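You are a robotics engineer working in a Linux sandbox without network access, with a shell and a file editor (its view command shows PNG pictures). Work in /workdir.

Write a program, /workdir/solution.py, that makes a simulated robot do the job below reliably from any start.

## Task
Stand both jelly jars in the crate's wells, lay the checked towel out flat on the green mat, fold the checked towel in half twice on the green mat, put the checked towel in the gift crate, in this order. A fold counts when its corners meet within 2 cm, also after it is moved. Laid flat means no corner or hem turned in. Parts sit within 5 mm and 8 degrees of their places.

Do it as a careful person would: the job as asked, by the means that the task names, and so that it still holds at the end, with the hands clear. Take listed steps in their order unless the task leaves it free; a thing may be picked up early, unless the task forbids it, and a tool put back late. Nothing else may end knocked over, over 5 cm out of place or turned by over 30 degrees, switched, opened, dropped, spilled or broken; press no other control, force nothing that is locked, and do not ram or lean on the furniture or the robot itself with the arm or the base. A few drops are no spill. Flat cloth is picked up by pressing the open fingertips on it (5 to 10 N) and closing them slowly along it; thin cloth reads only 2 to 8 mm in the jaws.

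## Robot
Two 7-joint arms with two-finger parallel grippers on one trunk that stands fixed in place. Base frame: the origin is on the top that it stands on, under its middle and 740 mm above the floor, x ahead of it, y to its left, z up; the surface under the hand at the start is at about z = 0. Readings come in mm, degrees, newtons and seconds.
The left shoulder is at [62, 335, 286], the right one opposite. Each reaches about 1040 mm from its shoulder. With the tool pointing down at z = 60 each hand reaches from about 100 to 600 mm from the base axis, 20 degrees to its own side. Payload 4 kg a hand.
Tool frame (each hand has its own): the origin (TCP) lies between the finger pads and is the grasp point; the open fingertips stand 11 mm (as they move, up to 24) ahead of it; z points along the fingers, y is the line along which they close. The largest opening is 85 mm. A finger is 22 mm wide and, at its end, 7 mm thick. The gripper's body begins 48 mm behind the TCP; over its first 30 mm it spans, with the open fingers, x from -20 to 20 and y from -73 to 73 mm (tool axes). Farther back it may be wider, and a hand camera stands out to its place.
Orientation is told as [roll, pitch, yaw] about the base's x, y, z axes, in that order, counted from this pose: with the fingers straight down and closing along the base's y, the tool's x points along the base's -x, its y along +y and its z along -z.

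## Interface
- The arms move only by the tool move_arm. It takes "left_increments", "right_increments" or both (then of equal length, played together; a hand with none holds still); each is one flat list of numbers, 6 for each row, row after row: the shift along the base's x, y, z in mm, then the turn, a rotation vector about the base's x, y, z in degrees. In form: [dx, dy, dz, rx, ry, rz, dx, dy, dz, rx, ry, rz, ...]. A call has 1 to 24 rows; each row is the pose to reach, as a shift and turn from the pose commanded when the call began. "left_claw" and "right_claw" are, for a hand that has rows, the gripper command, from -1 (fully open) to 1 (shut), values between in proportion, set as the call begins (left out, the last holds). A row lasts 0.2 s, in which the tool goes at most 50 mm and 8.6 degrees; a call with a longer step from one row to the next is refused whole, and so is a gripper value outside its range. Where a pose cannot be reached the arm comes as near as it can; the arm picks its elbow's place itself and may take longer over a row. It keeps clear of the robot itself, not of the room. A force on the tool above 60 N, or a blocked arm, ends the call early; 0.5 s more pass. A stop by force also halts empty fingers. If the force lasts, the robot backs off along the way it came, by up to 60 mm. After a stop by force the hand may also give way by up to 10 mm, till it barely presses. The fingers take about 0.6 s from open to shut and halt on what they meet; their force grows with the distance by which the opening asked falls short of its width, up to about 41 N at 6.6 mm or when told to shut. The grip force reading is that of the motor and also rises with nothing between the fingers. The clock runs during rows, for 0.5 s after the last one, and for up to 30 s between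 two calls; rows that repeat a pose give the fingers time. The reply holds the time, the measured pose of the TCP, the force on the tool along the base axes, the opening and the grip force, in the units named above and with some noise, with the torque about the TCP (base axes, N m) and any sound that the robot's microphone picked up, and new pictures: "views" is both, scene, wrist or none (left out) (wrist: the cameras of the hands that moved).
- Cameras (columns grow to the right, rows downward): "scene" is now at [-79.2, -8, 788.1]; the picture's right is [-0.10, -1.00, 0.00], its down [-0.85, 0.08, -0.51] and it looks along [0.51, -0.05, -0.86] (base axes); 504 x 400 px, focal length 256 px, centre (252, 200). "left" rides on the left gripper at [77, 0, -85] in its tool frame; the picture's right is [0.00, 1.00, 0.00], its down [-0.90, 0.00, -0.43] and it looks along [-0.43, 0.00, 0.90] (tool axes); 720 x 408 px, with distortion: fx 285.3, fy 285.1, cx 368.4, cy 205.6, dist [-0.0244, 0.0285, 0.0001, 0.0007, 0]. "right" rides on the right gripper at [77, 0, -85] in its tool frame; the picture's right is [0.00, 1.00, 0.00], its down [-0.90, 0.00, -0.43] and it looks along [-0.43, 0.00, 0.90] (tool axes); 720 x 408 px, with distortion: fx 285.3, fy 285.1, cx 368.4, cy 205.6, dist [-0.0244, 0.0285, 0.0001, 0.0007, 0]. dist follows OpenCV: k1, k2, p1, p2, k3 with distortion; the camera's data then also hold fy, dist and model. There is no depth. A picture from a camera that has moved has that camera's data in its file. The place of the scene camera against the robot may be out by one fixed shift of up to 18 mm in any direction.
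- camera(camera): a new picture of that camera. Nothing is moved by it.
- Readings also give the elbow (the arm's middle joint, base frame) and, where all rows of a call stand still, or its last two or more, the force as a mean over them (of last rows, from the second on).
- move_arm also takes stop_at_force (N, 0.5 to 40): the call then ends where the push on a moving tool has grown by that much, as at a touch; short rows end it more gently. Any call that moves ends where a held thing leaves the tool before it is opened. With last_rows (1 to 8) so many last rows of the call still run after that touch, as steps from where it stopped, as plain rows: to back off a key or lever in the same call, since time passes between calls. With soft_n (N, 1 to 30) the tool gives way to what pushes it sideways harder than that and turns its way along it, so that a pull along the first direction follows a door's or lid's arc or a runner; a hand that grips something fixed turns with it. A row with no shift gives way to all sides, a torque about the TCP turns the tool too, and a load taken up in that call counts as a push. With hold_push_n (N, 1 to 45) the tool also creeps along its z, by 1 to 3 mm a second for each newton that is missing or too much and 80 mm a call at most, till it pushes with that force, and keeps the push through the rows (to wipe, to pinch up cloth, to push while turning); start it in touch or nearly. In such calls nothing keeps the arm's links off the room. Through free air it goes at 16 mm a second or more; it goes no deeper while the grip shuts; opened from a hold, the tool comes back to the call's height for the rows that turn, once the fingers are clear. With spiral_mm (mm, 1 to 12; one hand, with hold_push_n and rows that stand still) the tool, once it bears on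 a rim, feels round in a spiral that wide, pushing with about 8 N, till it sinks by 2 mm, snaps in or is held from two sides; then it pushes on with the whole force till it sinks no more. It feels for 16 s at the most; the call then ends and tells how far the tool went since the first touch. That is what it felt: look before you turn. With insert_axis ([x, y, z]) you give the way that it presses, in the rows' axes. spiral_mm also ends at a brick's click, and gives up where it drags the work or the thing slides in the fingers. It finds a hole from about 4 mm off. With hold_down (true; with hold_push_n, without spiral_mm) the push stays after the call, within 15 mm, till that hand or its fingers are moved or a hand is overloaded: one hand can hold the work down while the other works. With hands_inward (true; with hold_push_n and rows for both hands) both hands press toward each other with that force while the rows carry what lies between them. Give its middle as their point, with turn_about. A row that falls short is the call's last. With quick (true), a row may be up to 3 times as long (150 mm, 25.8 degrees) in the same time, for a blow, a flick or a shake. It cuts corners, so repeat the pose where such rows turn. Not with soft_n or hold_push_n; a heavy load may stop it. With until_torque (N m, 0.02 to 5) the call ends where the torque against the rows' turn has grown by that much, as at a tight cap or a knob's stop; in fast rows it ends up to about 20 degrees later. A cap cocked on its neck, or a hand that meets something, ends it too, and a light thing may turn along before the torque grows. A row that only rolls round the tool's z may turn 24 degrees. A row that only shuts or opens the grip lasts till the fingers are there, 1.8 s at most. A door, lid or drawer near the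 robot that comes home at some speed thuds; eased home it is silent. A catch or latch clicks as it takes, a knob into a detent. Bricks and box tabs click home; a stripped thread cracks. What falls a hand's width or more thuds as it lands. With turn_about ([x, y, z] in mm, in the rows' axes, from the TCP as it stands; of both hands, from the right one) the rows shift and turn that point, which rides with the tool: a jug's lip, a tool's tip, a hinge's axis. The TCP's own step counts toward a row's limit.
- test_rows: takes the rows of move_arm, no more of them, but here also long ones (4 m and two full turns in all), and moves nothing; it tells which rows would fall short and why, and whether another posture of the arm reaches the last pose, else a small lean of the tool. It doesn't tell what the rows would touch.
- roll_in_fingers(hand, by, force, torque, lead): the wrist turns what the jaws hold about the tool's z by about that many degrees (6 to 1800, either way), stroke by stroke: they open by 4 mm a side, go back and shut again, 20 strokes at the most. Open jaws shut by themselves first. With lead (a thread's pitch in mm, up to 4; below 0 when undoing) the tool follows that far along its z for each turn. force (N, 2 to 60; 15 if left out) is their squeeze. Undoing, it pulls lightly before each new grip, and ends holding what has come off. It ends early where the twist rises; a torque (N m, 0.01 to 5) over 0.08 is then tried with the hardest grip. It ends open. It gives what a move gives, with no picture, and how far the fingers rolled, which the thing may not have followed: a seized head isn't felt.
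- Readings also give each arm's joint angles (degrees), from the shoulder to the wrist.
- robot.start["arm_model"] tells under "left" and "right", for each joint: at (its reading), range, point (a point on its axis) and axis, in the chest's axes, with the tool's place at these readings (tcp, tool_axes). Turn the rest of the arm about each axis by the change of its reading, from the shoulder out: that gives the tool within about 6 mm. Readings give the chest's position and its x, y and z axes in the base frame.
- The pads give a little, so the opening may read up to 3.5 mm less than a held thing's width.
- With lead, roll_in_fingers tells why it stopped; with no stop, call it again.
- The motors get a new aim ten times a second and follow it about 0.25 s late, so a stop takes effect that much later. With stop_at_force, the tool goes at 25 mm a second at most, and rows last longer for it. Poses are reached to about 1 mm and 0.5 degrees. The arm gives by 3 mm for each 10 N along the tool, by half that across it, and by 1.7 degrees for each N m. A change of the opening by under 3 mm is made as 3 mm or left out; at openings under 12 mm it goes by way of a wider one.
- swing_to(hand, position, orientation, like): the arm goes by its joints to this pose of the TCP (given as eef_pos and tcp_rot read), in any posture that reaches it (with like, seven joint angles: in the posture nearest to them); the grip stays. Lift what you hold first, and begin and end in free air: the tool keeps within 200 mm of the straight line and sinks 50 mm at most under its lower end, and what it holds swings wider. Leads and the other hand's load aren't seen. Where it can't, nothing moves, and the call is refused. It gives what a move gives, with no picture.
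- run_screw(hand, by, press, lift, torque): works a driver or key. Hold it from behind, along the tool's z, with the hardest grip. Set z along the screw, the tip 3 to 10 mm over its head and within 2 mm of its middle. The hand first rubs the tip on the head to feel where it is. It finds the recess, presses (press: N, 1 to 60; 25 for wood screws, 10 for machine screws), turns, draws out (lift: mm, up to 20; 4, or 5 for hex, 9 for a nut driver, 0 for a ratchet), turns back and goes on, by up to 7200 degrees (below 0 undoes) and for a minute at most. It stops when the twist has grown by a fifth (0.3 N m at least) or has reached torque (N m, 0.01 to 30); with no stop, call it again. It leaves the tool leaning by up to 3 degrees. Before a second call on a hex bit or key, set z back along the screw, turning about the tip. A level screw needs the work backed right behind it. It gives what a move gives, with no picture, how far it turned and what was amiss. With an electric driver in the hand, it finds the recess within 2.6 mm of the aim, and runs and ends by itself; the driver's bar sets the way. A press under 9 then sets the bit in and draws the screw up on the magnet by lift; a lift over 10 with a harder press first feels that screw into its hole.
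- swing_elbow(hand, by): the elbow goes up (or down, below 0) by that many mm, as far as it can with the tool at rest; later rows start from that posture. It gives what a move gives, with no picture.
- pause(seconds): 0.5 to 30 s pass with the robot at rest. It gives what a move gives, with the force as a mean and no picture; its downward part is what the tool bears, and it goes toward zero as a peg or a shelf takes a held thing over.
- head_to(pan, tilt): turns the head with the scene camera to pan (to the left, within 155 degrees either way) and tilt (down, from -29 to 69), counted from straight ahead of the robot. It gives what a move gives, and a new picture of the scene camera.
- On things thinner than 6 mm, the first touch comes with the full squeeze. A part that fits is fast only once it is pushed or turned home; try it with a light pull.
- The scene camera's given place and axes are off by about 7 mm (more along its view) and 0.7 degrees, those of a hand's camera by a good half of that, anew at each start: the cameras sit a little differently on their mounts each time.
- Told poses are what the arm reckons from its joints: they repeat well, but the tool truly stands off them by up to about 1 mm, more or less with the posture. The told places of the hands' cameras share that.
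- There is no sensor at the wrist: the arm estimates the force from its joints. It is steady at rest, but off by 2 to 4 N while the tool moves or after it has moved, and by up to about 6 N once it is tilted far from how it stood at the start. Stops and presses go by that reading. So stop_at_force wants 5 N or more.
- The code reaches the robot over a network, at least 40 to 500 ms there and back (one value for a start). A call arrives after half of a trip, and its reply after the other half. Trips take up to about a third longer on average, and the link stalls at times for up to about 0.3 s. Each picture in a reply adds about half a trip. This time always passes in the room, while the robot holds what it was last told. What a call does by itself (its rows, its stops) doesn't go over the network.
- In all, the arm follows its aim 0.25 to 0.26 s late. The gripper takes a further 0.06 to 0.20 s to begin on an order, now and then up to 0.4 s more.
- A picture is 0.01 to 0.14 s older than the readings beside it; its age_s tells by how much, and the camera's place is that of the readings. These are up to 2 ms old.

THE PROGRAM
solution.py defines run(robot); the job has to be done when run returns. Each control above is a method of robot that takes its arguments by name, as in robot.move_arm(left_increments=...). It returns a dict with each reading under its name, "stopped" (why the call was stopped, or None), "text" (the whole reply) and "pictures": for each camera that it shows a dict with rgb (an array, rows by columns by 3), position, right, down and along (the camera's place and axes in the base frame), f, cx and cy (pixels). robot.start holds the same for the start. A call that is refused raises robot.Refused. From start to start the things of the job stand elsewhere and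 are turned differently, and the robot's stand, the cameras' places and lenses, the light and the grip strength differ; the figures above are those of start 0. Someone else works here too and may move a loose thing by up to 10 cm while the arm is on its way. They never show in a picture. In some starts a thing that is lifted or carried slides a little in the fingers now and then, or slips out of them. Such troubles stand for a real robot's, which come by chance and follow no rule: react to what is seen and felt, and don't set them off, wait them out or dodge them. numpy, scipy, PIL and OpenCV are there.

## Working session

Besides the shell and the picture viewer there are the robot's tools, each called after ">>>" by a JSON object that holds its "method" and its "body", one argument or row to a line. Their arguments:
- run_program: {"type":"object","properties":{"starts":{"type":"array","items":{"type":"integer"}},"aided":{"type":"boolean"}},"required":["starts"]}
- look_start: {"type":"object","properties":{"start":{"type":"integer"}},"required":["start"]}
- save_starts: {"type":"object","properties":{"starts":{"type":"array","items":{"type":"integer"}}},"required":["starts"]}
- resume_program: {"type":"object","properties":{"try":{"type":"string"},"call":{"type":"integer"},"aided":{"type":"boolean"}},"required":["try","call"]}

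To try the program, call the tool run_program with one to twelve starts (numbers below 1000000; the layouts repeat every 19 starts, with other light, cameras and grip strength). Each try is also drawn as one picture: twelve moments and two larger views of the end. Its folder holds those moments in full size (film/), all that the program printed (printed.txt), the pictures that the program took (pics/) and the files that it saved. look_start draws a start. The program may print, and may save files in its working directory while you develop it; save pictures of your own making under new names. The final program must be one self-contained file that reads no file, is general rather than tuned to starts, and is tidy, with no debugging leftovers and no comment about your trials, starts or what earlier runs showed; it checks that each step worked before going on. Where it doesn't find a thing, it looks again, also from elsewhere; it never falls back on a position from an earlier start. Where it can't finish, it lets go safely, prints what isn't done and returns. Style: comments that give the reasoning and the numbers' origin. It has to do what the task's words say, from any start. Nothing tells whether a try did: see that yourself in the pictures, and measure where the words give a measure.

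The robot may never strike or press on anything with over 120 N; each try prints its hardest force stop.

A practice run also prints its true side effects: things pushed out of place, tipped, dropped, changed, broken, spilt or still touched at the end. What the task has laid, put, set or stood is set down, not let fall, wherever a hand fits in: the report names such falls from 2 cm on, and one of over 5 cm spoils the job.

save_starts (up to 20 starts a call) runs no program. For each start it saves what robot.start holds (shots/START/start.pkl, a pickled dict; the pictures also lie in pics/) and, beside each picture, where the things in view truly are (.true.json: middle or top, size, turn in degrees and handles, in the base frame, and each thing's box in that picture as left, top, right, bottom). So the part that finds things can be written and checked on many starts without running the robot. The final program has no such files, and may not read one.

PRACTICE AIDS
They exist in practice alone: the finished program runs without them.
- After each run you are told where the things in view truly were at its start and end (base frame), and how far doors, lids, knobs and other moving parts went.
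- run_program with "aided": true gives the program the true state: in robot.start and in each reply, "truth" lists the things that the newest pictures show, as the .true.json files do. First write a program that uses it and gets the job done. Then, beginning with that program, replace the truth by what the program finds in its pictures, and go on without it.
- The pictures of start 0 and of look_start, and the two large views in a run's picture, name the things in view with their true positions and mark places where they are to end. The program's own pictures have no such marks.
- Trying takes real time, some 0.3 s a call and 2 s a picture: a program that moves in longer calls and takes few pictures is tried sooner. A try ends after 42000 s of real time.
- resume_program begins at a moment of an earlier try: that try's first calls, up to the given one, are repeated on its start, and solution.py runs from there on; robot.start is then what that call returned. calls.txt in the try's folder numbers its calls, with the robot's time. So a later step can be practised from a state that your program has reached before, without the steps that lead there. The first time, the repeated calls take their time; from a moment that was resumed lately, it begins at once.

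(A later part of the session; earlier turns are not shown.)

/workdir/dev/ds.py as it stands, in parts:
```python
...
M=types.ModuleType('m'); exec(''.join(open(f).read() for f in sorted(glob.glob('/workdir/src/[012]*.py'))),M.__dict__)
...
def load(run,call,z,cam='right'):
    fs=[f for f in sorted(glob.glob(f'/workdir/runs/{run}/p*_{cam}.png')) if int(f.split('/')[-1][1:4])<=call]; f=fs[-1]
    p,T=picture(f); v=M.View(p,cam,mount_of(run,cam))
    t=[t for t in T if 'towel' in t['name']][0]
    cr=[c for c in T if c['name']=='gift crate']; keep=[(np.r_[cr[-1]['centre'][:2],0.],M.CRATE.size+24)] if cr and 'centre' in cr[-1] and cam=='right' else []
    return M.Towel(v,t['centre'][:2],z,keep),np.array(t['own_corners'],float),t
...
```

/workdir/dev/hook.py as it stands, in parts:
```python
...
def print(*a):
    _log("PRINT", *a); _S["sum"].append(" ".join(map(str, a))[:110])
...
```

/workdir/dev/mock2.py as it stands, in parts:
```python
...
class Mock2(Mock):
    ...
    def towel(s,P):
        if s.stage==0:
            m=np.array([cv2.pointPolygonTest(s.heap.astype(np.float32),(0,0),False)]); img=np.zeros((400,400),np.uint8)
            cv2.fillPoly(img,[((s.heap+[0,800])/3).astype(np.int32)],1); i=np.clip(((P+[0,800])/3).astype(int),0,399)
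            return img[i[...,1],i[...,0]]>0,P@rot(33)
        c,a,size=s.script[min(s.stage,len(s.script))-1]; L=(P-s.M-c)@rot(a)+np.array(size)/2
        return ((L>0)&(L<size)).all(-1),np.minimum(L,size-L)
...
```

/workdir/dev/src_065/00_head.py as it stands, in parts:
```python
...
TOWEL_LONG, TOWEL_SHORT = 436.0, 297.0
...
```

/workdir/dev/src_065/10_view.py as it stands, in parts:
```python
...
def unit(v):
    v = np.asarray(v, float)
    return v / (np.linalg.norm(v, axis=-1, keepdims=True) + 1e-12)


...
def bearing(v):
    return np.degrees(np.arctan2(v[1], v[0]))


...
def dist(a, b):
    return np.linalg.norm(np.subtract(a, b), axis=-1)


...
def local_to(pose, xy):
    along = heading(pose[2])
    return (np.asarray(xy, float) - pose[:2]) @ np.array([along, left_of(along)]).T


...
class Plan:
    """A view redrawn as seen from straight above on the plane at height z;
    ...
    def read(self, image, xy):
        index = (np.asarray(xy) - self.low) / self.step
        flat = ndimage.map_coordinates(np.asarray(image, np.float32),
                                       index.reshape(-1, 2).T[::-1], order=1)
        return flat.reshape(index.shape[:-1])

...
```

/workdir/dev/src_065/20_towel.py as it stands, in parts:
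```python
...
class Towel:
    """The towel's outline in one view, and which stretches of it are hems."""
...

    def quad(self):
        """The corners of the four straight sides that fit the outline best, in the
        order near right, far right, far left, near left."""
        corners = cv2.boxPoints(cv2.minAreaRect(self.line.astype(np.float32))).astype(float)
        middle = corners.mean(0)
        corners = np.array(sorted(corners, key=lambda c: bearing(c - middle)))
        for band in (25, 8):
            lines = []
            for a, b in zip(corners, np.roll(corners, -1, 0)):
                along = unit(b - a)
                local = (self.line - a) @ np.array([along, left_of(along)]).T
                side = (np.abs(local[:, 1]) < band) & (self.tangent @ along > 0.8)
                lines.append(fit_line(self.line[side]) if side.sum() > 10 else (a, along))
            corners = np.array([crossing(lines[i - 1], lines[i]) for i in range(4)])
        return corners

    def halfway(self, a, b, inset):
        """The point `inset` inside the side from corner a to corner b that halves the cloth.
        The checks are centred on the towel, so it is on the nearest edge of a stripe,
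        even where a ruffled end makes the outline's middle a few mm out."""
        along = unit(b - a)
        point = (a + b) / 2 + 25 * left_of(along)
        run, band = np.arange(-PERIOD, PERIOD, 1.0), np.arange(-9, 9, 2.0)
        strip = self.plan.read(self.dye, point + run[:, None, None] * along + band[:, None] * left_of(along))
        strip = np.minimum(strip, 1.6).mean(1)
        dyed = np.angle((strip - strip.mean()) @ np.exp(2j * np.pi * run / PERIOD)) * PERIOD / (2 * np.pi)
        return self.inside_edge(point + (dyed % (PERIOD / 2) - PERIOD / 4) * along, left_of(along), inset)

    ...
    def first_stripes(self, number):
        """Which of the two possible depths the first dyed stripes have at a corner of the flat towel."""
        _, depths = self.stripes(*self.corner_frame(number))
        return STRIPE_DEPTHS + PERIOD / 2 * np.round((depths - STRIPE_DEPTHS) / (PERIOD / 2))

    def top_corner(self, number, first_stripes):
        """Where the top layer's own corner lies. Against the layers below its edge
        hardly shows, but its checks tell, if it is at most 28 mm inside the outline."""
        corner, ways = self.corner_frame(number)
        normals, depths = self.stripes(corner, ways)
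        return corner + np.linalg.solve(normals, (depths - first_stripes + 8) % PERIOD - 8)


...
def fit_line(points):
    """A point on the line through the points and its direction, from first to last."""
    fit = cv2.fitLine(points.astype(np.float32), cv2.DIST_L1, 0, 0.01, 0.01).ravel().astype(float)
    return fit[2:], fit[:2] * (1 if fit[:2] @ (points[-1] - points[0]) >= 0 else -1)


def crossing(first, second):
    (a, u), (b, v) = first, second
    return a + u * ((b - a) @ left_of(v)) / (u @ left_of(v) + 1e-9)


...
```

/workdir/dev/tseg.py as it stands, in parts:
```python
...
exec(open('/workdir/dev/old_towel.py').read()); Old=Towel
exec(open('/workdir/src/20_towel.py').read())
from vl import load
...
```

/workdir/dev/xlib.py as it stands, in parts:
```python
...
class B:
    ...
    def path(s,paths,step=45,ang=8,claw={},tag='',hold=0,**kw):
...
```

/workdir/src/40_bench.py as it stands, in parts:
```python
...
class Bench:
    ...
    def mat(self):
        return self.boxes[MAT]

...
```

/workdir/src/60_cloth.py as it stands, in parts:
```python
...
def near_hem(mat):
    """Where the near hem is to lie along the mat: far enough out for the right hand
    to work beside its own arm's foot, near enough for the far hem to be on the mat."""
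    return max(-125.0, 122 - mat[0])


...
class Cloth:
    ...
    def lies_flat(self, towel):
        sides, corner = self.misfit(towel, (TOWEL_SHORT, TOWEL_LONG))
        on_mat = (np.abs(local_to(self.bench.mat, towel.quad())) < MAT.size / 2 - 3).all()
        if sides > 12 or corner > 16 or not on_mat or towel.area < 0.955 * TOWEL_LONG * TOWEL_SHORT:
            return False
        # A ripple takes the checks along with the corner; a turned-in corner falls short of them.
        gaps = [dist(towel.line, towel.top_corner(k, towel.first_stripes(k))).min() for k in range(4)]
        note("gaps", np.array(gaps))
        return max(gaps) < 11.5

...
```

```bash
cd /workdir; cat > dev/tflat2.py <<'E'
import sys; sys.path.insert(0,'/workdir/dev')
from ds import *
import pickle
def towels():
    for run,call,a,d,c,tr in pickle.load(open('/tmp/flat.pkl','rb')):
        t=M.Towel.__new__(M.Towel); t.__dict__.update(d); p=M.Plan.__new__(M.Plan); p.__dict__.update(d['plan'])
        h,w=p.seen.shape; p.xy=p.low+np.stack(np.meshgrid(np.arange(w),np.arange(h)),-1)*p.step; t.plan=p; t.dye=t.dye.astype(np.float32)
        yield run,call,a,t,c,tr
E
python3 - <<'E'
import re
s=open('/workdir/src/20_towel.py').read()
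old=s[s.index('    def quad(self):'):s.index('    def halfway')]
new='''    def beside(self, a, b, band):
        """Which points of the outline run along the straight way from a to b."""
        local = local_to(np.r_[a, bearing(b - a)], self.line)
        return (np.abs(local[:, 1]) < band) & (self.tangent @ unit(b - a) > 0.8)

    def quad(self):
        """The corners of an outline with four sides, in the order near right, far right,
        far left, near left. A side may be bowed, so in the end only its parts near a corner count."""
        corners = cv2.boxPoints(cv2.minAreaRect(self.line.astype(np.float32))).astype(float)
        middle = corners.mean(0)
        corners = np.array(sorted(corners, key=lambda c: bearing(c - middle)))
        for band, reach in ((25, np.inf), (25, 130), (8, 110)):
            fitted = []
            for k, corner in enumerate(corners):
                lines = []
                for a, b in ((corners[k - 1], corner), (corner, corners[k - 3])):
                    side = self.beside(a, b, band) & (dist(self.line, corner) < reach)
                    lines.append(fit_line(self.line[side]) if side.sum() > 10 else (a, unit(b - a)))
                fitted.append(crossing(*lines))
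            corners = np.array(fitted)
        return corners

'''
open('/workdir/src/20_towel.py','w').write(s.replace(old,new))
E
cat > /tmp/a.py <<'E'
import sys; sys.path.insert(0,'/workdir/dev')
from tflat2 import *
for run,call,a,t,c,tr in towels():
    q=t.quad(); e=[M.dist(c[:,:2],p).min() for p in q]; sides=M.dist(q,np.roll(q,-1,0))-[297,436,297,436]
    lack=[M.dist(t.line,p).min() for p in q]
    gaps=[M.dist(t.line,t.top_corner(k,t.first_stripes(k))).min() for k in range(4)]
    H=[];B=[]
    for k in range(4):
        A,Bq=q[k],q[k-3]; loc=M.local_to(np.r_[A,M.bearing(Bq-A)],t.line)
        s=(np.abs(loc[:,1])<40)&(loc[:,0]>30)&(loc[:,0]<M.dist(A,Bq)-30)
        h=t.hem[s]; sg=np.sign(h.mean()); H.append(int(100*sg*(sg*h>.3).mean())); B.append(int(loc[s,1].max()))
    print(run[:3]+run[9:],call,f"a{a:.2f} o{tr['lies_open']:.2f} z{tr['top_z']:.0f} e",np.round(e).astype(int),'s',sides.astype(int),'l',np.round(lack).astype(int),'g',np.round(gaps).astype(int),'H',H,'B',B)
E
python3 /tmp/a.py | sed 's/  */ /g; s/, /,/g; s/\[ /[/g' | sort -k3,3 > /tmp/o.txt; awk '$3>="a0.94"' /tmp/o.txt
```

```text
03610 144 a0.94 o0.96 z15 e [2 2 7 4] s [-15 5 -16 0] l [2 6 3 3] g [2 6 1 1] H [-100,0,100,100] B [2,1,2,1]
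03611 71 a0.94 o0.95 z24 e [45 5 5 4] s [-9 -4 -16 -40] l [8 6 5 0] g [14 7 4 4] H [89,-100,-91,98] B [-2,0,0,-1]
0363 138 a0.94 o0.96 z20 e [23 1 4 4] s [-34 -1 -4 0] l [8 1 3 4] g [11 3 2 4] H [100,100,-100,-91] B [0,0,6,8]
0363 153 a0.94 o0.94 z17 e [28 7 6 2] s [-12 -15 -22 0] l [16 5 2 3] g [19 9 9 2] H [100,98,-7,-100] B [2,0,13,-4]
0365 105 a0.94 o0.95 z18 e [4 2 3 7] s [127 -165 105 -153] l [3 3 1 2] g [6 0 1 11] H [-100,-75,81,100] B [0,-5,0,0]
03718 54 a0.94 o0.95 z14 e [1 0 6 2] s [-26 -17 -18 -4] l [2 4 3 2] g [4 1 12 1] H [100,90,-97,-100] B [4,1,2,0]
03718 76 a0.94 o0.96 z18 e [1 3 6 2] s [-23 -9 -20 3] l [1 4 4 3] g [2 9 7 2] H [94,98,-100,-100] B [6,-2,2,0]
0372 39 a0.94 o0.95 z16 e [1 5 2 2] s [-21 -9 -12 -17] l [2 5 4 4] g [10 9 3 10] H [97,100,-82,-100] B [-1,1,3,0]
0379 82 a0.94 o0.96 z28 e [2 4 25 4] s [-15 -39 -18 -3] l [1 7 1 3] g [4 2 6 1] H [100,98,-75,-100] B [-1,-1,-1,0]
066191 150 a0.94 o0.96 z19 e [3 5 22 6] s [-2 -4 -2 -2] l [4 6 14 5] g [5 5 13 4] H [-100,40,100,100] B [-1,21,1,0]
066191 200 a0.94 o0.96 z19 e [3 6 21 4] s [-12 -2 -2 -1] l [3 6 14 5] g [5 10 13 4] H [-100,35,100,100] B [0,19,0,0]
072218 137 a0.94 o0.96 z16 e [3 6 3 7] s [-10 1 -20 -1] l [2 5 3 2] g [1 2 7 3] H [100,-100,-100,100] B [1,2,1,1]
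072219 84 a0.94 o0.95 z21 e [3 8 28 4] s [-16 -35 -15 2] l [4 7 3 2] g [4 6 1 1] H [-100,-28,82,100] B [1,1,-3,0]
072223 111 a0.94 o0.93 z28 e [4 18 4 4] s [-9 0 0 1] l [2 15 3 5] g [4 1 1 3] H [100,-34,-100,-100] B [2,24,0,0]
03611 101 a0.95 o0.95 z21 e [45 4 2 5] s [-17 -3 -9 -21] l [13 5 1 1] g [10 9 1 6] H [89,-100,-100,100] B [-1,-1,0,1]
03611 131 a0.95 o0.96 z19 e [34 3 5 6] s [-17 -4 -7 -41] l [1 3 4 0] g [1 9 4 4] H [90,-100,-100,100] B [-5,-2,0,1]
03614 134 a0.95 o0.96 z16 e [33 6 7 5] s [-10 0 -19 -15] l [33 7 3 0] g [23 5 6 1] H [87,100,-100,-97] B [22,0,5,23]
03614 59 a0.95 o0.96 z19 e [4 3 2 1] s [-33 -10 -6 -8] l [0 0 2 2] g [29 6 5 2] H [95,92,-100,-100] B [0,0,0,-2]
0362 105 a0.95 o0.97 z22 e [5 8 4 5] s [-33 -9 -4 -9] l [3 4 4 3] g [12 2 5 4] H [-72,-85,100,100] B [7,0,0,0]
0362 151 a0.95 o0.96 z19 e [29 3 3 9] s [-44 -9 -6 -6] l [19 3 2 5] g [23 5 3 5] H [-100,-100,100,97] B [-3,0,1,10]
0365 120 a0.95 o0.95 z20 e [10 3 3 6] s [-27 -10 -17 -21] l [7 1 2 2] g [5 8 3 5] H [-29,98,91,-100] B [4,0,2,-1]
0371 71 a0.95 o0.98 z15 e [3 4 14 1] s [-13 0 -14 1] l [3 4 10 2] g [2 2 8 1] H [-100,-67,100,100] B [2,5,0,0]
0372 64 a0.95 o0.97 z15 e [3 2 5 4] s [-4 -12 -6 -11] l [5 4 3 4] g [4 2 9 3] H [100,94,-100,-100] B [0,0,0,17]
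066199 112 a0.95 o0.97 z19 e [3 1 6 4] s [-9 -6 1 0] l [1 5 2 5] g [6 5 1 2] H [100,45,-100,-100] B [0,18,0,2]
066204 82 a0.95 o0.97 z14 e [3 6 4 5] s [-11 3 -12 -1] l [4 8 5 5] g [4 5 7 4] H [100,20,-100,-100] B [2,3,1,2]
072213 113 a0.95 o0.96 z15 e [4 4 27 5] s [130 -139 116 -146] l [5 3 14 3] g [4 1 13 2] H [100,0,-100,-100] B [1,1,1,1]
072223 161 a0.95 o0.94 z22 e [4 12 4 3] s [-5 0 0 0] l [3 11 3 4] g [5 11 2 3] H [100,-52,-100,-100] B [0,22,2,0]
0351 171 a0.96 o0.97 z19 e [7 10 5 22] s [-2 1 -20 -5] l [4 11 5 22] g [11 14 11 19] H [-96,100,80,-100] B [0,0,12,4]
0352 107 a0.96 o0.98 z20 e [3 9 2 17] s [-11 -12 -9 -8] l [1 8 2 16] g [5 11 4 17] H [89,-100,-100,100] B [1,-3,0,3]
0352 125 a0.96 o0.97 z20 e [4 10 2 10] s [-11 -9 -16 -31] l [3 9 2 9] g [2 12 8 13] H [100,-100,-100,100] B [-4,-2,-1,1]
03611 146 a0.96 o0.97 z15 e [5 7 11 4] s [-18 -9 -12 -7] l [3 4 10 1] g [4 5 10 5] H [100,-100,-100,100] B [0,-2,0,-1]
03611 86 a0.96 o0.97 z15 e [3 29 1 5] s [-6 -11 -16 -8] l [3 17 1 1] g [2 20 3 3] H [100,-100,-100,100] B [0,0,0,0]
0362 136 a0.96 o0.97 z16 e [2 9 2 6] s [-9 -16 -5 -14] l [2 12 2 4] g [6 8 2 5] H [-85,-100,100,100] B [-1,4,0,-1]
0362 90 a0.96 o0.97 z20 e [2 3 3 20] s [-22 -7 -19 -15] l [2 4 2 4] g [1 4 6 6] H [-93,-100,100,92] B [0,1,2,0]
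0365 139 a0.96 o0.96 z17 e [1 9 0 5] s [104 -156 129 -148] l [1 10 1 5] g [1 6 1 3] H [100,69,-100,-89] B [-2,1,0,0]
0365 155 a0.96 o0.96 z21 e [34 1 6 3] s [-38 -8 -21 -13] l [7 0 2 2] g [4 6 3 8] H [-100,100,89,-92] B [0,-1,-1,-2]
0367 147 a0.96 o0.97 z13 e [5 4 29 4] s [-5 3 -10 0] l [2 6 17 4] g [3 9 23 1] H [100,30,-100,-100] B [0,3,2,1]
03711 89 a0.96 o0.96 z16 e [2 5 61 6] s [-13 -8 -17 -6] l [2 5 24 3] g [2 16 26 6] H [99,-95,-100,100] B [1,4,5,0]
0372 54 a0.96 o0.97 z14 e [3 1 0 1] s [-18 -14 -9 -8] l [4 3 2 2] g [6 11 9 3] H [100,100,-100,-100] B [2,0,-1,0]
0375 105 a0.96 o0.97 z15 e [6 2 5 4] s [-3 -22 -11 -3] l [4 6 3 4] g [4 6 3 8] H [100,100,-100,-100] B [-1,2,-2,3]
0375 96 a0.96 o0.97 z14 e [7 6 26 3] s [-11 -17 -15 -1] l [5 7 13 4] g [5 13 10 4] H [100,100,-90,-100] B [0,0,-1,0]
066191 175 a0.96 o0.97 z19 e [4 4 21 4] s [-3 -5 0 -2] l [3 4 12 3] g [4 1 11 5] H [-100,-52,100,100] B [-1,19,0,0]
066192 173 a0.96 o0.98 z14 e [5 1 3 4] s [-11 -9 -10 0] l [4 1 6 3] g [4 10 8 3] H [95,-95,-100,100] B [0,2,4,0]
066192 181 a0.96 o0.97 z20 e [6 3 2 7] s [1 -1 4 -8] l [5 1 3 2] g [7 4 2 1] H [100,-100,-100,36] B [0,1,0,26]
066192 205 a0.96 o0.97 z21 e [5 2 3 7] s [1 0 3 -7] l [5 2 4 1] g [5 2 2 1] H [100,-100,-100,35] B [0,0,0,27]
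066193 182 a0.96 o0.98 z21 e [18 36 3 0] s [-22 -7 -1 -7] l [8 13 3 3] g [10 16 4 3] H [-100,-97,100,100] B [-1,-1,0,4]
072217 136 a0.96 o0.98 z13 e [4 4 2 5] s [-8 -5 -6 0] l [2 5 1 6] g [2 3 5 4] H [100,100,-100,-100] B [0,1,3,0]
072223 185 a0.96 o0.95 z13 e [4 4 2 3] s [-14 2 -11 -2] l [2 3 2 5] g [5 6 1 4] H [100,100,-100,-100] B [0,2,1,1]
072225 85 a0.96 o0.98 z14 e [11 6 2 2] s [-14 -4 -15 -5] l [7 4 3 1] g [10 6 7 3] H [100,100,-100,-100] B [0,0,1,0]
0315 2 a0.97 o0.98 z15 e [12 8 4 12] s [-4 -1 -8 3] l [5 4 4 9] g [1 2 4 12] H [100,-100,-100,100] B [2,-1,3,1]
0351 153 a0.97 o0.97 z20 e [23 7 3 9] s [-10 -2 -10 -8] l [13 7 1 9] g [20 6 1 14] H [-96,100,100,-100] B [2,0,-1,0]
0352 93 a0.97 o0.99 z20 e [4 10 3 22] s [-9 1 2 -9] l [3 8 2 17] g [5 9 2 17] H [90,-100,-100,100] B [2,0,0,7]
03610 114 a0.97 o0.99 z12 e [3 3 5 5] s [-11 4 -7 3] l [3 5 3 5] g [2 2 8 1] H [-100,-86,100,100] B [3,0,1,1]
03610 54 a0.97 o0.98 z15 e [1 3 6 7] s [-15 -8 -2 2] l [5 5 1 5] g [4 3 1 4] H [-100,-80,100,100] B [1,8,0,0]
03611 56 a0.97 o0.99 z19 e [3 36 11 8] s [-9 4 -12 -2] l [3 22 11 3] g [3 12 13 5] H [100,-100,-100,100] B [2,-1,2,0]
03614 104 a0.97 o0.96 z17 e [4 4 5 3] s [-32 -6 -10 -15] l [2 5 4 2] g [3 5 9 4] H [88,100,-100,-99] B [4,0,0,-3]
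03614 119 a0.97 o0.97 z14 e [0 7 5 3] s [-18 -3 -6 -11] l [1 6 4 3] g [11 10 8 1] H [94,100,-100,-100] B [0,0,0,-1]
03614 149 a0.97 o0.96 z16 e [0 12 4 5] s [-13 -16 -11 -6] l [2 13 3 4] g [13 1 7 2] H [94,100,-100,-100] B [0,2,0,-3]
03614 89 a0.97 o0.97 z15 e [3 8 2 3] s [-16 -15 -5 -4] l [4 8 1 2] g [9 14 9 1] H [93,100,-100,-100] B [0,0,0,0]
0362 75 a0.97 o0.99 z15 e [5 6 8 3] s [132 -150 127 -143] l [4 4 7 3] g [5 10 7 6] H [100,-100,-100,100] B [-1,0,4,0]
0367 116 a0.97 o1.00 z13 e [3 5 31 4] s [-5 5 -6 0] l [2 6 21 4] g [3 7 21 3] H [100,100,-100,-100] B [0,1,4,1]
0367 56 a0.97 o0.99 z18 e [4 2 27 6] s [-11 2 0 1] l [2 3 20 3] g [1 8 14 2] H [100,87,-100,-100] B [2,5,2,0]
0371 80 a0.97 o0.99 z13 e [3 5 3 3] s [-3 -4 -3 -2] l [3 5 3 4] g [2 5 9 4] H [-100,-100,100,100] B [1,3,0,5]
0372 117 a0.97 o0.98 z18 e [8 4 5 3] s [-15 -8 -8 3] l [7 5 5 3] g [5 1 12 0] H [100,100,-89,-100] B [1,-1,2,0]
0372 95 a0.97 o0.98 z13 e [8 6 3 3] s [-7 -3 -9 -2] l [6 7 4 2] g [9 7 10 1] H [100,100,-100,-100] B [2,2,0,0]
072220 160 a0.97 o0.97 z18 e [1 11 4 4] s [-5 1 -3 -4] l [3 14 2 1] g [5 18 4 1] H [-100,-70,100,100] B [1,14,1,0]
072221 173 a0.97 o0.98 z12 e [3 5 2 4] s [-3 -14 -9 -13] l [3 0 1 4] g [3 2 4 7] H [100,100,-98,-100] B [0,-1,-1,6]
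072223 119 a0.97 o0.97 z19 e [4 6 3 3] s [1 7 0 -10] l [2 5 3 5] g [4 2 1 7] H [100,100,-100,-100] B [0,0,2,22]
072223 136 a0.97 o0.98 z11 e [3 4 2 4] s [-10 3 -5 0] l [2 4 3 5] g [4 5 2 4] H [100,100,-100,-100] B [0,2,1,0]
072223 145 a0.97 o0.97 z19 e [5 3 1 5] s [2 5 0 -9] l [4 3 2 6] g [7 1 1 6] H [100,100,-100,-100] B [-1,0,1,19]
03614 74 a0.98 o0.98 z16 e [2 8 3 2] s [-23 2 -2 -10] l [1 7 2 1] g [2 6 3 1] H [86,100,-100,-94] B [2,1,0,0]
0371 105 a0.98 o1.00 z14 e [4 6 1 4] s [-4 1 -5 1] l [3 7 3 5] g [2 6 2 7] H [-100,-100,100,100] B [3,0,4,1]
03711 96 a0.98 o1.00 z15 e [1 5 1 7] s [-3 -2 -6 -9] l [4 6 3 1] g [5 10 4 9] H [100,-100,-100,100] B [2,-1,-1,5]
03718 61 a0.98 o0.99 z14 e [2 4 5 3] s [0 -4 -3 -8] l [2 6 2 4] g [2 6 6 2] H [100,100,-100,-100] B [1,0,1,9]
0373 65 a0.98 o0.99 z13 e [6 4 5 5] s [0 -1 -2 -6] l [4 4 3 6] g [3 3 7 9] H [-100,-100,100,100] B [2,0,0,6]
0377 62 a0.98 o1.00 z16 e [3 4 3 4] s [0 0 0 -11] l [3 4 3 5] g [2 3 3 7] H [-100,-100,100,100] B [0,0,0,7]
0379 112 a0.98 o1.00 z10 e [4 2 1 3] s [0 -6 -2 -4] l [3 4 2 4] g [2 7 8 2] H [100,100,-100,-100] B [0,0,0,6]
0379 89 a0.98 o1.00 z13 e [5 2 6 2] s [-1 -3 -5 -9] l [2 4 1 1] g [1 8 1 1] H [100,100,-100,-100] B [-1,-1,1,6]
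0387 3 a0.98 o1.00 z16 e [3 4 2 4] s [0 0 0 -10] l [4 4 2 5] g [3 2 3 6] H [-100,-100,100,100] B [0,0,-1,8]
0397 3 a0.98 o1.00 z16 e [3 4 2 4] s [0 0 0 -10] l [4 4 2 5] g [3 3 3 7] H [-100,-100,100,100] B [0,0,-1,8]
066190 106 a0.98 o0.99 z9 e [2 3 3 2] s [-3 1 0 -9] l [4 4 3 3] g [5 2 2 5] H [-100,-100,100,100] B [0,0,0,2]
066191 133 a0.98 o0.99 z13 e [5 2 23 9] s [2 2 3 -9] l [4 4 14 4] g [4 0 13 3] H [-100,-100,100,100] B [0,1,1,7]
066194 102 a0.98 o0.99 z13 e [4 4 3 2] s [1 -1 -1 0] l [4 4 1 4] g [2 2 1 5] H [-100,100,100,-100] B [2,0,1,8]
066199 120 a0.98 o1.00 z11 e [1 1 4 2] s [-1 0 0 -5] l [2 3 3 4] g [5 1 2 3] H [100,100,-100,-100] B [0,0,0,6]
072218 145 a0.98 o1.00 z10 e [6 5 2 4] s [3 2 0 -7] l [4 3 4 4] g [2 4 1 5] H [100,-100,-100,100] B [0,0,0,11]
072219 92 a0.98 o0.98 z12 e [4 5 5 5] s [0 -2 2 -5] l [3 4 4 4] g [6 4 6 2] H [-100,-100,100,100] B [0,0,1,6]
072223 169 a0.98 o0.99 z16 e [5 2 2 3] s [1 3 0 -8] l [2 2 3 2] g [5 0 3 3] H [100,100,-100,-100] B [-1,0,2,16]
072225 117 a0.98 o0.98 z14 e [12 2 2 4] s [5 0 -1 -9] l [10 3 2 5] g [8 1 5 4] H [100,100,-100,-100] B [0,0,1,9]
0371 96 a0.99 o1.00 z9 e [4 5 2 0] s [-5 3 -4 1] l [3 4 3 3] g [1 6 5 2] H [-100,-100,100,100] B [3,1,1,0]
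03710 62 a0.99 o0.99 z16 e [9 2 2 5] s [2 1 3 -8] l [5 4 2 2] g [3 2 4 2] H [-100,-100,100,100] B [1,0,0,6]
03718 83 a0.99 o0.99 z10 e [2 5 3 3] s [0 -1 -2 -3] l [2 6 3 4] g [3 4 8 1] H [100,100,-100,-100] B [2,0,1,6]
0374 98 a0.99 o1.00 z10 e [7 5 2 4] s [0 0 0 -4] l [4 5 4 5] g [2 5 4 4] H [100,100,-100,-100] B [1,-1,0,9]
0375 81 a0.99 o0.98 z14 e [11 5 7 6] s [0 -9 -9 -3] l [3 5 5 4] g [1 5 12 4] H [100,100,-100,-100] B [0,-1,0,5]
066191 159 a0.99 o0.99 z13 e [5 4 21 5] s [0 3 -2 -7] l [3 4 14 4] g [5 1 13 5] H [-100,-100,100,100] B [0,0,1,2]
066191 183 a0.99 o0.99 z13 e [5 3 20 7] s [0 4 1 -7] l [3 4 14 4] g [4 1 14 4] H [-100,-100,100,100] B [0,0,2,5]
066195 107 a0.99 o0.99 z12 e [3 5 3 6] s [1 0 1 -6] l [2 4 2 6] g [2 1 4 5] H [-100,-100,100,100] B [0,0,1,8]
066204 90 a0.99 o0.99 z7 e [4 3 3 7] s [0 2 0 -5] l [4 4 3 5] g [5 2 3 3] H [100,100,-100,-100] B [1,0,0,4]
072210 150 a0.99 o0.99 z16 e [5 7 2 6] s [-2 3 2 -2] l [4 6 3 4] g [2 5 2 4] H [-100,-100,100,100] B [1,1,0,5]
072213 138 a0.99 o1.00 z10 e [6 7 2 7] s [1 -1 2 0] l [3 5 4 6] g [1 8 1 3] H [100,-100,-100,100] B [0,1,0,4]
072215 91 a0.99 o0.99 z9 e [3 5 2 5] s [3 -3 0 -5] l [2 4 2 4] g [0 3 5 5] H [100,100,-100,-100] B [0,0,0,4]
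072220 184 a0.99 o0.99 z10 e [3 5 4 4] s [-6 2 -3 1] l [3 7 2 2] g [3 7 4 0] H [-100,-100,100,100] B [2,1,1,0]
072220 210 a0.99 o1.00 z11 e [2 4 4 5] s [-6 2 -4 1] l [3 6 3 2] g [3 8 4 1] H [-100,-100,100,100] B [3,0,2,0]
072223 95 a0.99 o0.99 z13 e [6 3 2 3] s [1 1 -1 -7] l [3 5 0 4] g [7 2 3 4] H [100,100,-100,-100] B [-1,0,1,8]
072225 93 a0.99 o1.00 z13 e [12 3 4 3] s [3 -1 0 -6] l [9 4 4 5] g [8 2 5 4] H [100,100,-100,-100] B [0,0,1,8]
0372 102 a1.00 o1.00 z12 e [28 3 3 5] s [1 0 0 0] l [16 6 4 3] g [16 4 7 2] H [100,100,-100,-100] B [0,0,0,2]
072217 144 a1.00 o1.00 z8 e [2 3 2 6] s [0 0 0 -6] l [0 4 2 7] g [3 1 4 6] H [100,100,-100,-100] B [0,0,1,1]
072220 168 a1.00 o1.00 z12 e [4 6 5 5] s [0 5 0 -3] l [3 5 3 1] g [2 4 3 1] H [-100,-100,100,100] B [1,0,1,2]
072220 193 a1.00 o1.00 z12 e [3 4 4 7] s [0 2 0 0] l [3 4 2 2] g [2 2 3 1] H [-100,-100,100,100] B [0,0,1,2]
```

```bash
cd /workdir; python3 - <<'E'
s=open('/workdir/src/20_towel.py').read()
old=s[s.index('    def halfway'):]
new='''    def hemmed(self):
        """The least share that any of the four sides has of one and the same hem; a side
        that is turned in cuts the checks elsewhere. The corners blur the last 30 mm."""
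        corners, shares = self.quad(), []
        for a, b in zip(corners, np.roll(corners, -1, 0)):
            local = local_to(np.r_[a, bearing(b - a)], self.line)
            hem = self.hem[(np.abs(local - (dist(a, b) / 2, 0)) < (dist(a, b) / 2 - 30, 40)).all(1)]
            shares.append(max((hem > 0.3).sum(), (hem < -0.3).sum()) / max(len(hem), 1))
        return min(shares)

'''+old
open('/workdir/src/20_towel.py','w').write(s.replace(old,new))
s=open('/workdir/src/60_cloth.py').read()
s=s.replace("MAT.size / 2 - 3).all()","MAT.size / 2 + 2).all()").replace("max(-125.0, 122 - mat[0])","max(-125.0, 118 - mat[0])")
s=s.replace("""        if sides > 12 or corner > 16 or not on_mat or towel.area < 0.955 * TOWEL_LONG * TOWEL_SHORT:
            return False
""","""        if sides > 12 or corner > 12.5 or not on_mat or towel.hemmed() < 0.95:
            return False
""")
open('/workdir/src/60_cloth.py','w').write(s)
E
python3 dev/mont.py view/m.png 4 0.6 runs/072_start212/t0[2-9]*.png
```

```text
(no output)
```

View /workdir/view/m.png

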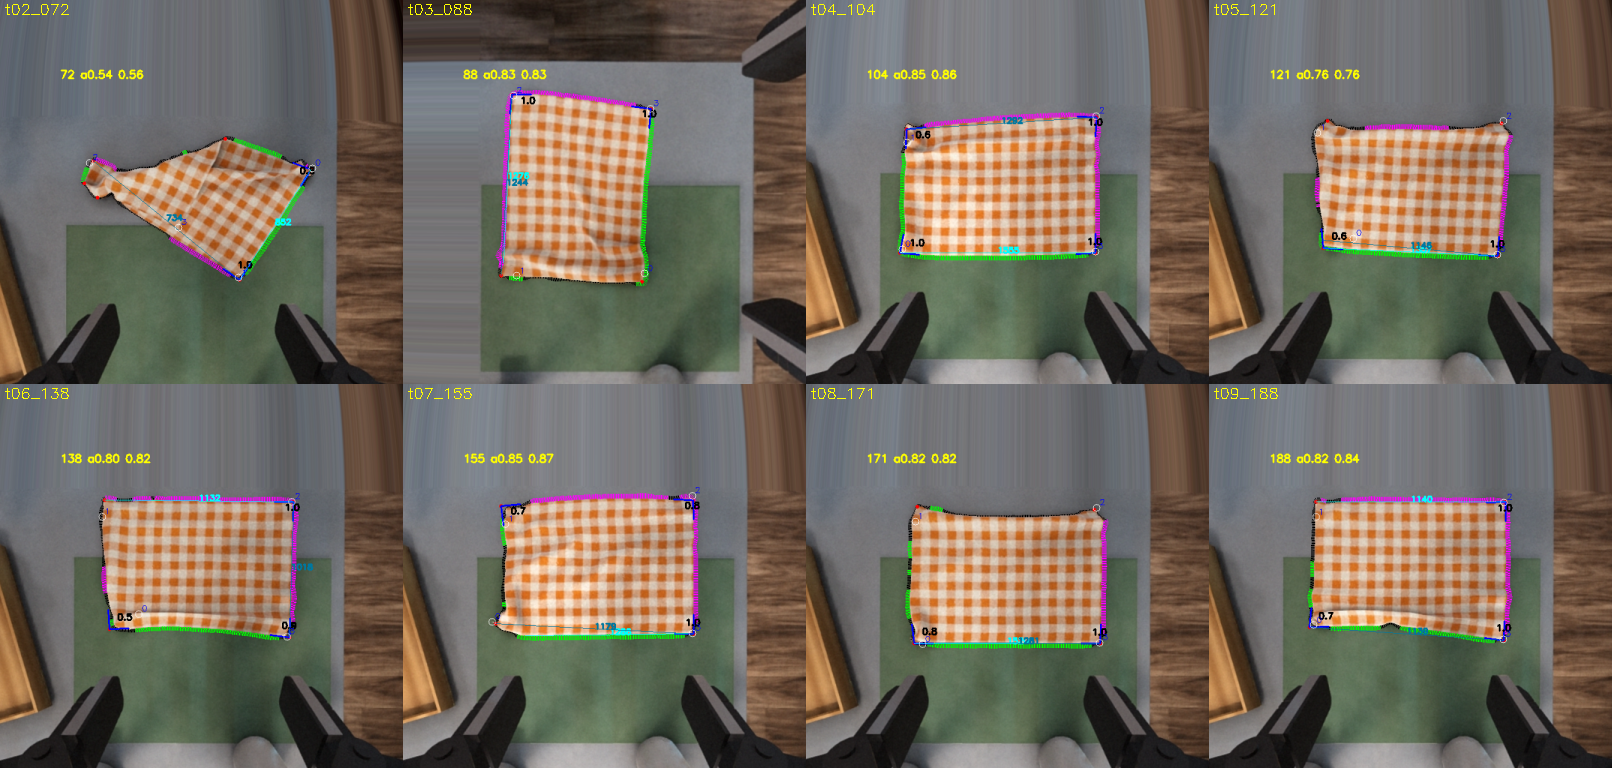

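```bash
cd /workdir; python3 dev/lays.py $(ls runs | grep -E "^(037|066|072)") | awk '/^0/{printf "\n%s:",$1; next} {s=$2; for(i=3;i<=NF;i++){ if($i~/^w-?1F?$/||$i~/^d[0-9]/||$i=="SLIDE"||$i=="TRAIL") s=s" "$i; if($i~/^sp/) {split($i,a,">"); s=s" "a[2]} }; gsub("a0\\.","",s); gsub("d297","L",s); gsub("d436","S",s); gsub(" w"," ",s); printf " | %s",s}'; echo
```

```text
037_start0: | 19 1 S 413 | 58 -1 L 334 | 50 1 L 431 | 51 -1 L 322 | 59 -1 S 178 | 75 -1 S 266 | 58 1 L 371 | 79 -1 L 373 | 91 1F L 379
037_start1: | 18 1 S 394 | 50 -1 L 365 | 55 -1 S 256 | 87 1F L 388 | 95 SLIDE | 97 1F L 407 | 99 SLIDE | 98 1F L 406 | 92 SLIDE
037_start10: | 22 1 S 209 | 56 -1 S 243 | 84 1 L 339 | 90 SLIDE | 99 | 25
037_start11: | 23 1 S 431 | 55 -1 S TRAIL | 36 1 L 363 | 42 -1 L 341 | 77 1F L 350 | 96 SLIDE | 98 | 25
037_start14: | 21 1 S 384 | 49 -1 L 327 | 90 1F L 350 | 90 1F L 346 | 84 -1 S TRAIL | 37 -1 S 340 | 31 1 L TRAIL | 33 1 L 376 | 41 -1 S 142
037_start18: | 18 1 S 393 | 49 -1 L 375 | 63 1 L 367 | 94 SLIDE | 98 1F L 389 | 94 SLIDE | 99 | 24
037_start2: | 18 1 S 379 | 66 -1 L 344 | 94 1F L 345 | 96 SLIDE | 95 -1 L 359 | 86 1F L 351 | 97 SLIDE | a1.00 1F L 354 | 97 SLIDE
037_start3: | 20 1 S 432 | 55 -1 S 210 | 79 1 L 325 | 92 SLIDE | 98 | 24
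037_start4: | 20 1 S 261 | 51 1 L TRAIL | 31 1 L 406 | 49 -1 L 390 | 85 1F L 411 | 89 SLIDE | 99 | 24
037_start5: | 21 1 S TRAIL | 38 1 S 422 | 51 -1 S 202 | 86 1F L 337 | 91 SLIDE | 99 1F L 344 | 96 SLIDE | 96 -1 L 350 | 90 1F L 352
037_start7: | 23 1 S 379 | 63 -1 S 258 | 86 1F L 405 | 89 SLIDE | 98 | 25
037_start9: | 23 1 S 429 | 53 -1 L 367 | 72 1 L 334 | 86 -1 L 361 | 81 1 L 354 | 94 SLIDE | 98 1F L 386 | 92 SLIDE | 98 1F L 380
066_start190: | 18 1 S 404 | 54 -1 L 332 | 68 -1 S 259 | 89 1F L 403 | 93 SLIDE | 98 | 48 | 26
066_start191: | 18 1 S 427 | 45 -1 L 378 | 53 -1 S 193 | 64 -1 L 399 | 86 1F L 403 | 93 SLIDE | 98 1F L 400 | 94 SLIDE | 99 1F L 401 | 96 SLIDE | 99 1F L 399 | 94 SLIDE
066_start192: | 18 1 S 377 | 54 -1 S TRAIL | 28 1 S 292 | 46 -1 S TRAIL | 32 1 L 374 | 46 -1 S 178 | 74 -1 L 369 | 93 1F L 404 | 96 SLIDE | 96 1F L 406 | 92 SLIDE | 96 | 48 | 48 | 47
066_start193: | 20 1 S 400 | 55 -1 L 339 | 55 -1 S 223 | 66 -1 L 362 | 86 1F L 390 | 90 -1 L 402 | 84 -1 L 407 | 71 1 L 370 | 93 SLIDE | 96 -1 L 395 | 84 1F L 402 | 92 SLIDE
066_start194: | 20 TRAIL | 37 1 L 396 | 50 -1 L 406 | 83 1F L 408 | 89 SLIDE | 98 | 49 | 25 | 25 | 26
066_start195: | 20 1 S 186 | 38 1 S 429 | 49 -1 S 223 | 85 1 L 359 | 93 SLIDE | 99 | 48 | 24 | 24
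066_start198:
066_start199: | 23 1 S 375 | 40 -1 L 345 | 77 1F L 391 | 83 -1 L 400 | 92 1F L 402 | 95 SLIDE | 98 | 49 | 24 | 25 | 26
066_start200:
066_start201:
066_start204: | 21 1 S 379 | 50 -1 L 401 | 88 1F L 404 | 95 SLIDE | 99 | 49 | 25 | 25 | 26
066_start206:
072_start209:
072_start210: | 18 1 S 407 | 51 -1 L 389 | 47 1 L | 47 1 L 429 | 53 -1 S 235 | 80 1F L 408 | 89 SLIDE | 99 | 45 | 28
072_start212: | 20 1 S 430 | 54 -1 S 256 | 83 1 L 343 | 85 1F L 376 | 76 -1 L 340 | 80 1 L 350 | 85 1F L 371 | 82 -1 L 365 | 82 1 L TRAIL | 37 1 L 375 | 53 -1 S TRAIL | 38 1 L 406
072_start213: | 20 TRAIL | 41 -1 S 254 | 51 1 L 327 | 68 -1 S 277 | 63 1 S 260 | 95 1 L 368 | 92 SLIDE | 99 | 46 | 24
072_start215: | 22 1 S 395 | 47 -1 L 339 | 83 1F L 387 | 86 SLIDE | 99 | 45 | 23
072_start217: | 28 TRAIL | 37 1 L 404 | 44 -1 L 360 | 39 1 L 430 | 48 -1 L 368 | 92 1F L 405 | 96 SLIDE | a1.00 | 46 | 25
072_start218: | 23 1 S 430 | 57 -1 S 259 | 88 -1 L TRAIL | 34 1 L 427 | 53 -1 L 377 | 93 1F L 404 | 94 SLIDE | 98 | 47 | 27
072_start219: | 22 1 S 220 | 50 -1 S 240 | 71 1 L 371 | 94 SLIDE | 98 | 45 | 26
072_start220: | 23 1 S 431 | 58 -1 S 244 | 70 1F L 354 | 87 -1 L 372 | 79 1F L 373 | 83 -1 L 357 | 85 1F L 405 | 97 SLIDE | a1.00 1F L 406 | 99 SLIDE | a1.00 1F L 405 | 99 SLIDE
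072_start221: | 23 1 S 356 | 50 -1 L 342 | 56 -1 L 351 | 54 -1 L 356 | 58 -1 L 351 | 55 -1 L 356 | 90 1F L 412 | 87 SLIDE | 97 | 45 | 25
072_start223: | 21 1 S 394 | 59 -1 L 398 | 87 1F L 408 | 90 SLIDE | 99 1F L 405 | 94 SLIDE | 97 1F L 408 | 97 SLIDE | 97 1F L 407 | 95 SLIDE | 98 1F L 408 | 96 SLIDE
072_start225: | 21 1 S 300 | 39 -1 L 368 | 77 1 L 389 | 96 SLIDE | 99 1F L 408 | 89 SLIDE | 98 | 45
```

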